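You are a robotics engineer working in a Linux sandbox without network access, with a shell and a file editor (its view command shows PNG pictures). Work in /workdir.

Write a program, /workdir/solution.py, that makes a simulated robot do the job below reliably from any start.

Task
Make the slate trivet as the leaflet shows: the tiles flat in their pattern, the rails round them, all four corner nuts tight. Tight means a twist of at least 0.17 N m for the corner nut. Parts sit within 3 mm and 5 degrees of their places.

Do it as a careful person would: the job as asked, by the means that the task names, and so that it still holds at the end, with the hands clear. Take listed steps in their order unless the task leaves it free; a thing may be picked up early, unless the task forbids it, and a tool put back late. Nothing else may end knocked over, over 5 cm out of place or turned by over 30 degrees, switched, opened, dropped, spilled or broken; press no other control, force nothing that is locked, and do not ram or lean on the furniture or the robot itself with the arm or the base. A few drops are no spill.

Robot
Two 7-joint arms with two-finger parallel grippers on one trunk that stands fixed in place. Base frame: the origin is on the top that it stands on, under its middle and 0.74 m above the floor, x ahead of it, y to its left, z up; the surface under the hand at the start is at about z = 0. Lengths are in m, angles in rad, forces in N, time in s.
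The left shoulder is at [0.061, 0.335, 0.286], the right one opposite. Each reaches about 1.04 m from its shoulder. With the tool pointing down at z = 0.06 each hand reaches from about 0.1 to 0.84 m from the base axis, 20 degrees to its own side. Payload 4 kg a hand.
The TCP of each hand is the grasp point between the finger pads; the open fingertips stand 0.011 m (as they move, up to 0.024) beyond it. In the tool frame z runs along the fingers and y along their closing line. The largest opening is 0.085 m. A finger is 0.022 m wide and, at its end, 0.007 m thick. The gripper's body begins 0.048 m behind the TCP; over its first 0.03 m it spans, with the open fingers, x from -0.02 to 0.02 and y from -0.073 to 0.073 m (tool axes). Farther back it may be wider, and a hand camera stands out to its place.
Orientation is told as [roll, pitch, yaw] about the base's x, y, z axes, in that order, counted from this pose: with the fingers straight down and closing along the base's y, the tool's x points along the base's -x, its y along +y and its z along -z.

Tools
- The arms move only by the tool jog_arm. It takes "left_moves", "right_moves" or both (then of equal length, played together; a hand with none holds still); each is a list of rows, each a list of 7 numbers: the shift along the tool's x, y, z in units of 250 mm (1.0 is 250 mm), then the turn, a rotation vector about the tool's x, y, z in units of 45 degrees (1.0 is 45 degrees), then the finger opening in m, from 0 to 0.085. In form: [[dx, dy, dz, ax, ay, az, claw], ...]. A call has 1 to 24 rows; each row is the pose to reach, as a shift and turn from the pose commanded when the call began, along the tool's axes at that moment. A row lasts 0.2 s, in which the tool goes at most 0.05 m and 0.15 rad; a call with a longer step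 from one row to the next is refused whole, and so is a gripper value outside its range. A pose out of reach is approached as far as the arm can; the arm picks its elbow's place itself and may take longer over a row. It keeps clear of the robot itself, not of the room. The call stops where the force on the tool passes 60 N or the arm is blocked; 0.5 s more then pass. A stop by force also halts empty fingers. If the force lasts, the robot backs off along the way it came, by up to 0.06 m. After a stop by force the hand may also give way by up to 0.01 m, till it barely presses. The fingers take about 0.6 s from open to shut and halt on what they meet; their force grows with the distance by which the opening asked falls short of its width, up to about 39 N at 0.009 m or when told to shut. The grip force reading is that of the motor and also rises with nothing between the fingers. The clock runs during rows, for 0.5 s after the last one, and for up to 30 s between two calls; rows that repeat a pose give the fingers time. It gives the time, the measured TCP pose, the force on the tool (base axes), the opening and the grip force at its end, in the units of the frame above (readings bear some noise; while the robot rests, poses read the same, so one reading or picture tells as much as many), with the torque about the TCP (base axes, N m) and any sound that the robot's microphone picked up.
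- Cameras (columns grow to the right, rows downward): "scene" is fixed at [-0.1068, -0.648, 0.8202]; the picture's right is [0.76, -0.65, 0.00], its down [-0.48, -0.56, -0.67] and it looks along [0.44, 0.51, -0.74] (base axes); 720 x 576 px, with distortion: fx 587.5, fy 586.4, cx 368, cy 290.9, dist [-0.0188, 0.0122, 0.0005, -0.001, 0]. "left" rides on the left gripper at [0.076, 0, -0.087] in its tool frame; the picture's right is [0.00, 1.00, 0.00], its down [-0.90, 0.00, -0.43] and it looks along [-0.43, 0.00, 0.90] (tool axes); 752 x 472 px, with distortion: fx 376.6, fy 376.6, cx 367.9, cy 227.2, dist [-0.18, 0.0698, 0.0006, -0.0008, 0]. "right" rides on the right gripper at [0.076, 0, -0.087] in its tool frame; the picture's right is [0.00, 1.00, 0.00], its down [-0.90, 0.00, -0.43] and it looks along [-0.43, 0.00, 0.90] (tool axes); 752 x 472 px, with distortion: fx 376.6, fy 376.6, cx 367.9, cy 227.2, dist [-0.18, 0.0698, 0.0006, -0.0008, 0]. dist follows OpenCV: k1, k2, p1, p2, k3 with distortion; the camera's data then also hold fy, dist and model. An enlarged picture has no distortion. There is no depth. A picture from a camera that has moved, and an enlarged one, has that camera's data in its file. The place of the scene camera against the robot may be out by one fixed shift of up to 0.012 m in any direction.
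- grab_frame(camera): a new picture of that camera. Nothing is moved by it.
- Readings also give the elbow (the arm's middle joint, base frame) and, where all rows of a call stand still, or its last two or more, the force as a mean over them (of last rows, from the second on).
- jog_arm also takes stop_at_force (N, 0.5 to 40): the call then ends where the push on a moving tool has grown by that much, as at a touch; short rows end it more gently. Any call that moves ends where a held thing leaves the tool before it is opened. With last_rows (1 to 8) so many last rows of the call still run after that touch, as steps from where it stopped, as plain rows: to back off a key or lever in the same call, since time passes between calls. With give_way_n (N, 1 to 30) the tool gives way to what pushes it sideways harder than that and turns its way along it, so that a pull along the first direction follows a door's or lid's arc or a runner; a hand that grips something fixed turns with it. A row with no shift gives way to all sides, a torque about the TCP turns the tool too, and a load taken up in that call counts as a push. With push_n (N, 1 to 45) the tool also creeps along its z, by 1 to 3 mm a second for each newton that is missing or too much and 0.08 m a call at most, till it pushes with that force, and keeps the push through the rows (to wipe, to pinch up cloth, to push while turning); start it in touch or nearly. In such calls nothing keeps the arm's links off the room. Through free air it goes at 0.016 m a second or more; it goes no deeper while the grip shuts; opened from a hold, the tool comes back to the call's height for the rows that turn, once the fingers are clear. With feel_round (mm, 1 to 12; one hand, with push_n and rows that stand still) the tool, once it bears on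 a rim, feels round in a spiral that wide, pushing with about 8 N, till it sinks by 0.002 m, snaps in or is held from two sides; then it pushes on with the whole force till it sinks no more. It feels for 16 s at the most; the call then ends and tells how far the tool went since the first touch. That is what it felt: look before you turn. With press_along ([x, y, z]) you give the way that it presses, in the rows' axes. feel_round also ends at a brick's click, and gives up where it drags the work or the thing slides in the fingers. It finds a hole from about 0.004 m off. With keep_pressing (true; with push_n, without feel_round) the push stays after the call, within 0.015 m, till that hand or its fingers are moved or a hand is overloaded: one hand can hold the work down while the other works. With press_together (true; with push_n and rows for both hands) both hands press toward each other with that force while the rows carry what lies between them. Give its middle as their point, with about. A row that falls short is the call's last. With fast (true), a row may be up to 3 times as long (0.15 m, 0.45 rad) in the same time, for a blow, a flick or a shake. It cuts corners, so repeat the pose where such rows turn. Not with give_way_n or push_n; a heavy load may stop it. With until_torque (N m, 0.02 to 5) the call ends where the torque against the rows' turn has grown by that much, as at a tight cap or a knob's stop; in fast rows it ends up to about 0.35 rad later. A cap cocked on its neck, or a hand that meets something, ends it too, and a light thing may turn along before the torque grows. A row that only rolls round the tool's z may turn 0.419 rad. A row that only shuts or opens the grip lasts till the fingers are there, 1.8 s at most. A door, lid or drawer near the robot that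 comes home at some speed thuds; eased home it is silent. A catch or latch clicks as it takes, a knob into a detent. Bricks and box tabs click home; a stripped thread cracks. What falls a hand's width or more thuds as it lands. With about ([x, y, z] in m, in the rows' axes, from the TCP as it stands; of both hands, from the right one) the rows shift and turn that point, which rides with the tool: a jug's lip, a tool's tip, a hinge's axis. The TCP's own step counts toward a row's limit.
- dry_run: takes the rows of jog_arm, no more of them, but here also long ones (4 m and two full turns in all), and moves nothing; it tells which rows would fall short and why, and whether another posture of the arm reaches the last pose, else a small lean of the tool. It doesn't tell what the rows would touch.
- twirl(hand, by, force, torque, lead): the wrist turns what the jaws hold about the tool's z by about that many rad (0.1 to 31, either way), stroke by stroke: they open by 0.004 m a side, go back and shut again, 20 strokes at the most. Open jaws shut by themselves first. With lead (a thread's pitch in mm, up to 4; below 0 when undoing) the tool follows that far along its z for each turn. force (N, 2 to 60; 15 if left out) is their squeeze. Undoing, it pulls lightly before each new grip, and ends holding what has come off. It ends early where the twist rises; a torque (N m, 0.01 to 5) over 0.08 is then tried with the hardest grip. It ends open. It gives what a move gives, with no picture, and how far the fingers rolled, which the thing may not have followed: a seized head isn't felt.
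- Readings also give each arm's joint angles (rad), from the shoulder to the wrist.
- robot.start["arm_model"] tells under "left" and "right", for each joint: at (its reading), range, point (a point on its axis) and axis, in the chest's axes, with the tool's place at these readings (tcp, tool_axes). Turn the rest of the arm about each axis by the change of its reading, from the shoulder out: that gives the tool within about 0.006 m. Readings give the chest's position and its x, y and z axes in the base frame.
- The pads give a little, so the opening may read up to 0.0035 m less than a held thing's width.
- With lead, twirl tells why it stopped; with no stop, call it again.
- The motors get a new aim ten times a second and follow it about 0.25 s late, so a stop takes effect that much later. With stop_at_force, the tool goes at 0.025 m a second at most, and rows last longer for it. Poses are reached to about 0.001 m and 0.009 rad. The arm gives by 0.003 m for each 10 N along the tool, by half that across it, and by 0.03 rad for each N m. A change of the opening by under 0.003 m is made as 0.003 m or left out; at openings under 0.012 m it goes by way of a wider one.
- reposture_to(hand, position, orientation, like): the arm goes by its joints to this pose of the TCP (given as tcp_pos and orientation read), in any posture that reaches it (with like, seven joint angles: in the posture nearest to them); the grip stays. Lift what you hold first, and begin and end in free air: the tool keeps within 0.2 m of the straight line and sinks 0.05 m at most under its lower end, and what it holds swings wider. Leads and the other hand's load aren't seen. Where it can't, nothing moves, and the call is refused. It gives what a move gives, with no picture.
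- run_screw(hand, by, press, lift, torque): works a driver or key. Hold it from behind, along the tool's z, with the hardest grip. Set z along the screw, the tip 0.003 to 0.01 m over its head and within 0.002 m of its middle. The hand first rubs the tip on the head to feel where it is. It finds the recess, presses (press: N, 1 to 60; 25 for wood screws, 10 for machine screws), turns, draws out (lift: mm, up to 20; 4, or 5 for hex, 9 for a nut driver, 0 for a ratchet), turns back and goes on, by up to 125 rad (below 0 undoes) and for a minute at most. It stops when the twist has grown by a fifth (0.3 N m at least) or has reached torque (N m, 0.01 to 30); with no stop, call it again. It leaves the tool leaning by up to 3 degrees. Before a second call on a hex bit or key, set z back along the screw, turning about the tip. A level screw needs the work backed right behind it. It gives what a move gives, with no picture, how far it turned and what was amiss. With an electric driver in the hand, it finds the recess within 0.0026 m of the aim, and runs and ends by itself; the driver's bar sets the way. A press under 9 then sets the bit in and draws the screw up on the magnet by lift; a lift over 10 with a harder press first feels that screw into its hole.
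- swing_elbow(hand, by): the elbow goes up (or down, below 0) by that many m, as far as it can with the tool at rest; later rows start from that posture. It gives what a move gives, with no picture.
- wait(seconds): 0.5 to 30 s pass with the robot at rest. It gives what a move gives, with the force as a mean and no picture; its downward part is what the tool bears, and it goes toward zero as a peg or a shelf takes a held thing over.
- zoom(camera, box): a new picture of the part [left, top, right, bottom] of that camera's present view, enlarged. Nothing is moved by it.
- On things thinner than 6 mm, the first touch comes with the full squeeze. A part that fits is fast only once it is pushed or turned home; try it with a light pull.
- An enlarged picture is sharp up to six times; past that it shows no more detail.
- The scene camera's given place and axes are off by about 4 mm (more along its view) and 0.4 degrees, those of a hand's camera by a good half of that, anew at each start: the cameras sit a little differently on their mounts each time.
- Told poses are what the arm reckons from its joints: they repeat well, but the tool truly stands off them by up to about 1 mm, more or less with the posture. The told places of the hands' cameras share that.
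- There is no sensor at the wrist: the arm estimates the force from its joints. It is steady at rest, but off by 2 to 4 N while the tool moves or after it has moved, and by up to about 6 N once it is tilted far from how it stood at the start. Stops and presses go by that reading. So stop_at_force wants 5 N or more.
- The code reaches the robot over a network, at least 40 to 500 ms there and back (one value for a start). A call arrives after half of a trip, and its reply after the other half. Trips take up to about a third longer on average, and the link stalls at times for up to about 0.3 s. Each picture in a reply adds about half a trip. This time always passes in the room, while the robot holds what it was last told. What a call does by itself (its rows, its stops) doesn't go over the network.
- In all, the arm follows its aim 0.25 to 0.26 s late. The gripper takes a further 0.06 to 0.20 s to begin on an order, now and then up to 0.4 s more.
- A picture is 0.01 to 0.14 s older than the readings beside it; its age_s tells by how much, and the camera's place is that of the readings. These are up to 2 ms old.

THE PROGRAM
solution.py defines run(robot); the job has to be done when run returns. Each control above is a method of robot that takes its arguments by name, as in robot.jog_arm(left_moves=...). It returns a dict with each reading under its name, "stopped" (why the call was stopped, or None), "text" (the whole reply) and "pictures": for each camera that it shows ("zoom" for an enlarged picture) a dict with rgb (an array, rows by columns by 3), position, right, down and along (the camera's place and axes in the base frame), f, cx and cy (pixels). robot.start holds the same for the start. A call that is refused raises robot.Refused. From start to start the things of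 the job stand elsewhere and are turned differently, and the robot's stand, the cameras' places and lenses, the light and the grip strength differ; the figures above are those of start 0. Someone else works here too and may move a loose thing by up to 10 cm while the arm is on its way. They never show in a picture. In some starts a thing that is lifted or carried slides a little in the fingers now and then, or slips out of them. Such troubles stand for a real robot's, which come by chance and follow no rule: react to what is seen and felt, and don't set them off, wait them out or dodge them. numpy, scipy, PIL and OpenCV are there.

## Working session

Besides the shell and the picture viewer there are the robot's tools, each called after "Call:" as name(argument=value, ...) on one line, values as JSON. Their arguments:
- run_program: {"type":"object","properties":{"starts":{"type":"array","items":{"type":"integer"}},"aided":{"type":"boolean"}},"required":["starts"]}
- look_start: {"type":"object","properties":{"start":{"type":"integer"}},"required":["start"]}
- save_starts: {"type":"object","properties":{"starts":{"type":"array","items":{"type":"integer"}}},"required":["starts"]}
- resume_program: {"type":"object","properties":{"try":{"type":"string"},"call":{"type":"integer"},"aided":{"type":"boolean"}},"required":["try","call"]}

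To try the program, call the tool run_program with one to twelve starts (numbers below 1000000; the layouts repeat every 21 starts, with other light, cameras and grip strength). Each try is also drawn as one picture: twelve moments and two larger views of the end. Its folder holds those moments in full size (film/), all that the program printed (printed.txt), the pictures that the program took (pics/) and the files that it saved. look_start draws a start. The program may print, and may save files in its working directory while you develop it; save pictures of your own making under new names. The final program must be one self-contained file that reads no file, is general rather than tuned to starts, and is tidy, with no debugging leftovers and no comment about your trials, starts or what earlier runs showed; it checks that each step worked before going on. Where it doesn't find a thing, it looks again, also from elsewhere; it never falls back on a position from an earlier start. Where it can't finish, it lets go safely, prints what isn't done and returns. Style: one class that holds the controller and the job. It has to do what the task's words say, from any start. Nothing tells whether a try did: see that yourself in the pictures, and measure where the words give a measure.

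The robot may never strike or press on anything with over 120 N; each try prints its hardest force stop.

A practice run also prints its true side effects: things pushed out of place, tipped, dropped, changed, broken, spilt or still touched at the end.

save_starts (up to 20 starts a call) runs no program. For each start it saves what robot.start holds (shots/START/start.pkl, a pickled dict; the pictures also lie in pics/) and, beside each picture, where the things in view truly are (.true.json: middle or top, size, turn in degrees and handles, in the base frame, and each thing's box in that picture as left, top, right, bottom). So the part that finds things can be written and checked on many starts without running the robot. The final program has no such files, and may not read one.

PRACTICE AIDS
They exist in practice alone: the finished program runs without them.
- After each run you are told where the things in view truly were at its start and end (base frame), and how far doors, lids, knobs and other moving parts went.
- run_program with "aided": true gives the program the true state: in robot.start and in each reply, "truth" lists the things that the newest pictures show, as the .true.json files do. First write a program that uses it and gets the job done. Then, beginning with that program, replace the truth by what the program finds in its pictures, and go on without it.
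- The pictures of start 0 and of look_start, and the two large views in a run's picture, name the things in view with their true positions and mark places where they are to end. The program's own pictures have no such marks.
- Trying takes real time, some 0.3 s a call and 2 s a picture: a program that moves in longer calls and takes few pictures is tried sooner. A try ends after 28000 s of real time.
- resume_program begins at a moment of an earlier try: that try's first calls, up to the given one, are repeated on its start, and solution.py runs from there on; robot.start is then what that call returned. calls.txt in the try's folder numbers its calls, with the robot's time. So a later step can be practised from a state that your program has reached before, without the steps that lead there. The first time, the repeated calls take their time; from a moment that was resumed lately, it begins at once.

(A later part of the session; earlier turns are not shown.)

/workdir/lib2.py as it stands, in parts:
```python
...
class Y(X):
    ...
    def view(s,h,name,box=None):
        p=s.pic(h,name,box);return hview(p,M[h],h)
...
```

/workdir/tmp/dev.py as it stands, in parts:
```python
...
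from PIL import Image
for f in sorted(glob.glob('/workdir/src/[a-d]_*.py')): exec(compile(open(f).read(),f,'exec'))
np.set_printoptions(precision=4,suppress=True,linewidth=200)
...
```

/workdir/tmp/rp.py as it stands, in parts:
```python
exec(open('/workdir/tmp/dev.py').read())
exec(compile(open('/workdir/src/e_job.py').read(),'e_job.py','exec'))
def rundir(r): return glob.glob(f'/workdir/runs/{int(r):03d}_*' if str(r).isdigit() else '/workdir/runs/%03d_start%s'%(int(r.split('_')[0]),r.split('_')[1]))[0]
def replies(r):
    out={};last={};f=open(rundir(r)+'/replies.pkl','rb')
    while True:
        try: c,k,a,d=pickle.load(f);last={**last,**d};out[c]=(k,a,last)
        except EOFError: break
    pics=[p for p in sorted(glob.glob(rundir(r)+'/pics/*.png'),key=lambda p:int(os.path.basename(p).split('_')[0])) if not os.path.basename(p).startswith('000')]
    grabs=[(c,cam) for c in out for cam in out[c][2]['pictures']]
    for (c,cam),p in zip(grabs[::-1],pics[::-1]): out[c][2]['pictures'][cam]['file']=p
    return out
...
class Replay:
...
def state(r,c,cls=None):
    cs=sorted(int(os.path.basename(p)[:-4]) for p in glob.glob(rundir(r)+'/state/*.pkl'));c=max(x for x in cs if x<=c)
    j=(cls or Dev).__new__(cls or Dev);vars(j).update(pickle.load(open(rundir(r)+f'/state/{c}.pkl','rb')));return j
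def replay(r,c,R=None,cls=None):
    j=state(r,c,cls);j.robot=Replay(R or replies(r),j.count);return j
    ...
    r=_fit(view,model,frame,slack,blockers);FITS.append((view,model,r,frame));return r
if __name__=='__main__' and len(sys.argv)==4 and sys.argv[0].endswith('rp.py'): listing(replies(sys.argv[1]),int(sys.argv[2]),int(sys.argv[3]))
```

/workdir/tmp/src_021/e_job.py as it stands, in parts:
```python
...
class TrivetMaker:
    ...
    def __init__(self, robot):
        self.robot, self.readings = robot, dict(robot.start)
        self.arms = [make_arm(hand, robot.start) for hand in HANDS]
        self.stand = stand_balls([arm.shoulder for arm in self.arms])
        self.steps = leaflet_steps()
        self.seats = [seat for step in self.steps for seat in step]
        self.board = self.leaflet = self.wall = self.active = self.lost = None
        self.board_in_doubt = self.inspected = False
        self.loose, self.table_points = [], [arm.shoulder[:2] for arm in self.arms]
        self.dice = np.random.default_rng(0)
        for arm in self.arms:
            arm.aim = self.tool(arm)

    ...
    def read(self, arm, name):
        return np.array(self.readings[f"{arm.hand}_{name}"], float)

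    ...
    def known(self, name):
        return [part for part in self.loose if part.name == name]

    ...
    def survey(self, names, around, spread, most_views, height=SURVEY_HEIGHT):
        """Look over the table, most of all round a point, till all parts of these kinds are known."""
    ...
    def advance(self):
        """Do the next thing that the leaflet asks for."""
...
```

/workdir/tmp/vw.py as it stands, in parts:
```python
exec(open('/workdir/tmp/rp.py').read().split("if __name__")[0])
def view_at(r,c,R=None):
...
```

```bash
cd /workdir && ls -t tmp/*.py | head -50 | xargs wc -l; python -c "
import json;print(json.load(open('shots/0/pics/000_left.true.json')))" | cut -c1-900; grep -l find_parts tmp/*.py; grep -l find_wall tmp/*.py
```

```text
     4 tmp/vw.py
    22 tmp/i4.py
    13 tmp/i3.py
  1938 tmp/probe_sol.py
    17 tmp/probe_up.py
     8 tmp/bl.py
    11 tmp/st.py
   132 tmp/mock.py
    16 tmp/why3.py
    16 tmp/why2.py
    18 tmp/why.py
    18 tmp/hue.py
    12 tmp/ins.py
    11 tmp/ed.py
    11 tmp/ov.py
    47 tmp/rp.py
    39 tmp/devrun.py
    15 tmp/i2.py
    10 tmp/dr.py
    15 tmp/fm.py
     8 tmp/tw.py
    15 tmp/i1.py
    13 tmp/nt2.py
    30 tmp/nt.py
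    14 tmp/nh.py
    23 tmp/th.py
    10 tmp/an3.py
    17 tmp/exp_q.py
    10 tmp/an2.py
    10 tmp/an1.py
    15 tmp/k3.py
    17 tmp/k2.py
    20 tmp/k1.py
    11 tmp/g1.py
    27 tmp/f3.py
    44 tmp/dev.py
    27 tmp/f5.py
    12 tmp/f4.py
    15 tmp/f2.py
    34 tmp/f1.py
    20 tmp/col2.py
     8 tmp/v2.py
     7 tmp/v1.py
    25 tmp/t3.py
    27 tmp/col.py
    32 tmp/leaf2.py
    25 tmp/t2.py
    25 tmp/t1.py
    33 tmp/geo.py
    69 tmp/ba.py
  3016 total
{'time_s': 0.0, 'things': [{'name': 'trivet board', 'centre': [0.457, -0.118, 0.025], 'size': [0.276, 0.192, 0.049], 'yaw': -92.0, 'tilt': 0, 'foot_top_z': [0.0, 0.049], 'box': [-33, 33, 288, 256]}, {'name': 'long rail', 'centre': [0.225, -0.084, 0.008], 'size': [0.276, 0.026, 0.016], 'yaw': -90.0, 'tilt': 0, 'foot_top_z': [0.0, 0.016]}, {'name': 'short rail', 'centre': [0.352, 0.081, 0.008], 'size': [0.192, 0.026, 0.016], 'yaw': -6.0, 'tilt': 0, 'foot_top_z': [0.0, 0.016], 'box': [318, -30, 363, 143]}, {'name': 'long rail', 'centre': [0.293, -0.187, 0.008], 'size': [0.276, 0.026, 0.016], 'yaw': -91.0, 'tilt': 0, 'foot_top_z': [0.0, 0.016], 'box': [11, -24, 189, -17]}, {'name': 'short rail', 'centre': [0.457, -0.338, 0.008], 'size': [0.192, 0.026, 0.016], 'yaw': 0.0, 'tilt': 0, 'foot_top_z': [0.0, 0.016], 'box': [-28, 177, -3, 242]}, {'name': 'orange square tile', 'centre': [0.147, 0.231
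tmp/f3.py
tmp/mock.py
tmp/probe_sol.py
tmp/f1.py
tmp/probe_sol.py
```

```bash
cd /workdir && cat tmp/f3.py tmp/f1.py; cat > tmp/collect.py <<'P'
# collect.py SRC RUN... : replays runs with the code they ran with and stores the inputs of spot / check_load / inspect fits
import sys,os
src=sys.argv[1]
code=open('/workdir/tmp/rp.py').read().split("if __name__")[0].replace("open('/workdir/tmp/dev.py').read()","open('/workdir/tmp/dev.py').read().replace('/workdir/src/',%r)"%(src+'/')).replace('/workdir/src/',src+'/')
exec(code)
import copy
class Col(Dev):
    def say(s,t): pass
    def look(s,arm):
        v=super().look(arm);v.call=s.robot.count;v.hand=arm.hand;return v
    def keep(s,kind,view,**k):
        st={x:y for x,y in vars(s).items() if x not in('robot','readings')};st['readings']={x:y for x,y in s.readings.items() if x!='pictures'}
        OUT.append(pickle.dumps(dict(kind=kind,run=RUN,call=view.call,hand=view.hand,state=st,**k)))
    def spot(s,view,part,guesses=()):
        s.keep('spot',view,part=part,guesses=list(guesses));r=super().spot(view,part,guesses);d=pickle.loads(OUT[-1]);d.update(ok=r,old=part.frame);OUT[-1]=pickle.dumps(d);return r
    def check_load(s,arm,view):
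        s.keep('load',view);super().check_load(arm,view);d=pickle.loads(OUT[-1]);d.update(old=arm.load.grip);OUT[-1]=pickle.dumps(d)
    def locate_board(s,view,blockers=(),guesses=None):
        super().locate_board(view,blockers,guesses)
        if sys._getframe(1).f_code.co_name=='inspect': s.keep('inspect',view)
for RUN in sys.argv[2:]:
    OUT=[];R=replies(RUN)
    for c in sorted(int(os.path.basename(p)[:-4]) for p in glob.glob(rundir(RUN)+'/state/*.pkl')):
        j=replay(RUN,c,R,Col)
        if not j.known(next((s.name for s in j.seats if not s.done),None)) and not any(a.load for a in j.arms) and all(s.laid is None for s in j.seats if not s.done) and not all(s.done for s in j.seats): continue
        try: j.advance()
        except (RuntimeError,Replay.Diverged): pass
    os.makedirs('/workdir/tmp/cases',exist_ok=True);pickle.dump(OUT,open(f'/workdir/tmp/cases/{RUN}.pkl','wb'));print(RUN,len(OUT),flush=True)
P
(python tmp/collect.py /workdir/tmp/src_021 21_0 21_2 21_4 21_5 21_7 21_8 > tmp/c0.txt 2>&1 &) ; time python tmp/collect.py /workdir/tmp/src_021 21_9 21_11 21_13 21_15 21_18 21_20; cat tmp/c0.txt
```

```text
src=open('/workdir/tmp/f1.py').read();exec(src[:src.index("if __name__")])
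R=pickle.load(open('tmp/room.pkl','rb'));G={};ims=[];n=0;errs=[]
for s in S:
    d=start(s);V=views_of(d);B,L,W=R[s];TR=[t for t in truth(s) if 'board' not in t['name']]
    for h,v in zip(HANDS,V):
        block_out(v,placed(LEAFLET,L).corners,3);block_out(v,placed(BOARD.body,B).corners,1)
        t0=time.time();P=find_parts(v,KINDS,v.frame[:2,3]+.15*v.frame[:2,2],.5);dt=time.time()-t0
        P=[p for p in P if carry(inverse(W),p.frame[:3,3])[1]<0]
        used=set();bad=False
        for t in TR:
            T=tpose(t);k=tkind(t);m=[i for i,p in enumerate(P) if p.name==k and np.linalg.norm(p.frame[:2,3]-T[:2,3])<.012]
            if m: G.setdefault(k,[]).append(P[m[0]].merit);used.add(m[0]);n+=1;errs.append([np.linalg.norm(P[m[0]].frame[:2,3]-T[:2,3])*1000,np.degrees(abs(wrap(heading(P[m[0]].frame)-heading(T),KINDS[k].period)))])
            else:
                r=fit(v,KINDS[k].shape,T,(.003,.003,0,0,0,.03))
                if r.whole>.9: print(s,h,'MISS',k,T[:2,3],round(r.share,2),round(r.whole,2),np.round(colour_fit(v,k,r.frame),2),'el',unit(v.frame[:3,3]-T[:3,3])[2].round(2));bad=True
        for i,p in enumerate(P):
            if i not in used and p.name=='nut': G.setdefault('nut',[]).append(p.merit)
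            elif i not in used: print(s,h,'EXTRA',p.name,p.frame[:2,3],np.round(p.merit,2))
        im=draw(v,[],1)
        for p in P:
            m=KINDS[p.name].shape;px=project(v,carry(p.frame,np.c_[m.outline,np.full(len(m.outline),m.top)])).round().astype(np.int32)
            cv2.polylines(im,[px],True,(0,255,0),1);cv2.putText(im,p.name[:5],tuple(px.max(0)),0,.7,(255,0,0),2)
        cv2.putText(im,f'{s}{h[0]}',(2,28),0,1,(255,255,0),2)
        ims.append(cv2.resize(im,(384,241),interpolation=cv2.INTER_AREA))
print(n,np.percentile(errs,[50,95,100],axis=0),dt)
sheet(ims[:30],5);sheet(ims[30:] or ims,5,'tmp/b.png')
for k,g in G.items(): print(k,len(g),np.percentile(g,0,axis=0).round(2),np.percentile(g,10,axis=0).round(2),np.percentile(g,90,axis=0).round(2))
exec(open('/workdir/tmp/dev.py').read())
LF=pickle.load(open('tmp/leaf.pkl','rb'));ims=[];OUT={}
S=[int(a) for a in sys.argv[1:]] or list(range(20))+[21,22,26,28,36,39]
def views_of(d):
    SH={h:joint_points(d['arm_model'][h],d['chest position'],d[h+'_joint angles'])[0][1] for h in HANDS}
    AB={h:arm_balls(SH[h],np.array([d[h+'_elbow']]),tool_of(d,h)[None],hand_balls(.085))[0] for h in HANDS}
    V=[]
    for c in ('left','right','scene'):
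        v=make_view(d['pictures'][c])
        if c in HANDS: block_fingers(v,tool_of(d,c),.085)
        block_balls(v,np.vstack([stand_balls(SH.values())]+[AB[h] for h in HANDS if h!=c]))
        v.tint=table_tint(v);v.trust=.15 if c=='scene' else 1.;V.append(v)
    return V
if __name__=='__main__':
  for s in S:
    d=start(s);V=views_of(d);t0=time.time();B=find_board(V);t1=time.time()
    tb=[tpose(t) for t in truth(s) if 'board' in t['name']][0]
    L=find_leaflet(V,B);t2=time.time();sol=placed(LEAFLET,L);Ls=np.r_[L[:2,3],heading(L)]
    raw=[v.blocked.copy() for v in V]
    sc=drawing_score(V,Ls[None]).round(1)
    for v in V: block_out(v,sol.corners,4)
    W=find_wall(V,L);t3=time.time();OUT[s]=(B,L,W)
    e=Ls-LF[s][:3];e[2]=wrap(e[2])
    print(s,'board',show(inverse(tb)@B),'leaf',e,show(inverse(tb)@L),sc,'wall',None if W is None else show(inverse(L)@W),'%.1f %.1f %.1f'%(t1-t0,t2-t1,t3-t2))
    row=[]
    for v,b in zip(V,raw):
        v.blocked=b;im=draw(v,[],1)
        def line(a,b,col): cv2.polylines(im,[project(v,np.linspace(a,b,40)).round().astype(np.int32)],False,col,2)
        q=carry(L@PAGE_MOUNTING,np.c_[rectangle(-.21,.21,0,.306),np.zeros(4)])
        for k in range(4): line(q[k],q[k-1],(0,255,0))
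        if W is not None: line(*carry(W,[[-.6,0,0],[.6,0,0]]),(255,0,255))
        row.append(cv2.resize(im,(320,210),interpolation=cv2.INTER_AREA))
    im=np.hstack(row);cv2.putText(im,str(s),(2,18),0,.7,(255,255,0),2);ims.append(im)
  sheet(ims[:14],2);sheet(ims[14:] or ims,2,'tmp/b.png');pickle.dump(OUT,open('tmp/room.pkl','wb'))
Traceback (most recent call last):
  File "/workdir/tmp/collect.py", line 26, in <module>
    try: j.advance()
         ~~~~~~~~~^^
  File "e_job.py", line 897, in advance
  File "e_job.py", line 803, in inspect
NameError: name 'top_face' is not definedTraceback (most recent call last):
  File "/workdir/tmp/collect.py", line 26, in <module>
    try: j.advance()
         ~~~~~~~~~^^
  File "e_job.py", line 897, in advance
  File "e_job.py", line 803, in inspect
NameError: name 'top_face' is not defined

real	0m23.432s
user	0m23.195s
sys	0m0.794s
```

```bash
cd /workdir && sed -i "s#for f in sorted(glob.glob('/workdir/src/\[a-d\]_\*.py'))#SRC=os.environ.get('SRC','/workdir/src')\nfor f in sorted(glob.glob(SRC+'/[a-d]_*.py'))#" tmp/dev.py && sed -i "s#open('/workdir/src/e_job.py')#open(SRC+'/e_job.py')#" tmp/rp.py && python - <<'P'
s=open('/workdir/tmp/collect.py').read()
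i=s.index('code=open');j=s.index('import copy')
s=s[:i]+"os.environ['SRC']=src\nexec(open('/workdir/tmp/rp.py').read().split('if __name__')[0])\n"+s[j:]
open('/workdir/tmp/collect.py','w').write(s)
P
(python tmp/collect.py /workdir/tmp/src_021 21_0 21_2 21_4 21_5 21_7 21_8 > tmp/c0.txt 2>&1 &) ; time python tmp/collect.py /workdir/tmp/src_021 21_9 21_11 21_13 21_15 21_18 21_20; sleep 20; cat tmp/c0.txt
```

```text
21_9 67
21_11 69
21_13 36
21_15 100
21_0 111bash:  7318 Killed                     python tmp/collect.py /workdir/tmp/src_021 21_9 21_11 21_13 21_15 21_18 21_20

real	7m46.918s
user	2m0.854s
sys	2m10.852s
```

```bash
cd /workdir; cat tmp/c0.txt; ps aux | grep -c "[c]ollect.py"; free -m; ls -la tmp/cases; du -sh runs/021_start0/state
```

```text
21_0 111
0
               total        used        free      shared  buff/cache   available
Mem:            3984         273        3803          13          61        3710
Swap:              0           0           0
total 274260
drwxr-xr-x 2 agent agent     4096 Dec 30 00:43 .
drwxr-xr-x 6 agent agent     4096 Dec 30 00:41 ..
-rw-r--r-- 1 agent agent 81397001 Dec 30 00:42 21_0.pkl
-rw-r--r-- 1 agent agent 50638404 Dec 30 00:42 21_11.pkl
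-rw-r--r-- 1 agent agent 26444374 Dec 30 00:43 21_13.pkl
-rw-r--r-- 1 agent agent 73326645 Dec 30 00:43 21_15.pkl
-rw-r--r-- 1 agent agent 49016111 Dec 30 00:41 21_9.pkl
68M	runs/021_start0/state
```

```bash
cd /workdir && rm tmp/cases/* && python - <<'P'
s=open('/workdir/tmp/collect.py').read()
s=s.replace("        j=replay(RUN,c,R,Col)\n","        j=replay(RUN,c,R,Col);FITS.clear()\n        for a in j.arms: a.blank=Item(**{**vars(a.blank),'blocked':None})\n")
s=s.replace("class Col(Dev):\n","class Col(Dev):\n    def survey(s,*a,**k): pass\n")
open('/workdir/tmp/collect.py','w').write(s)
P
(timeout 500 python tmp/collect.py /workdir/tmp/src_021 21_0 21_2 21_4 21_5 21_7 21_8 > tmp/c0.txt 2>&1 &) ; time timeout 500 python tmp/collect.py /workdir/tmp/src_021 21_9 21_11 21_13 21_15 21_18 21_20; sleep 15; cat tmp/c0.txt; du -sh tmp/cases
```

```text
21_9 67
21_11 69
21_13 36
21_15 100
21_18 88
21_20 86
21_0 111
21_2 61
21_4 50
21_5 116
21_7 63
21_8 71
21M	tmp/cases
real	3m12.096s
user	3m5.247s
sys	0m2.324s
```

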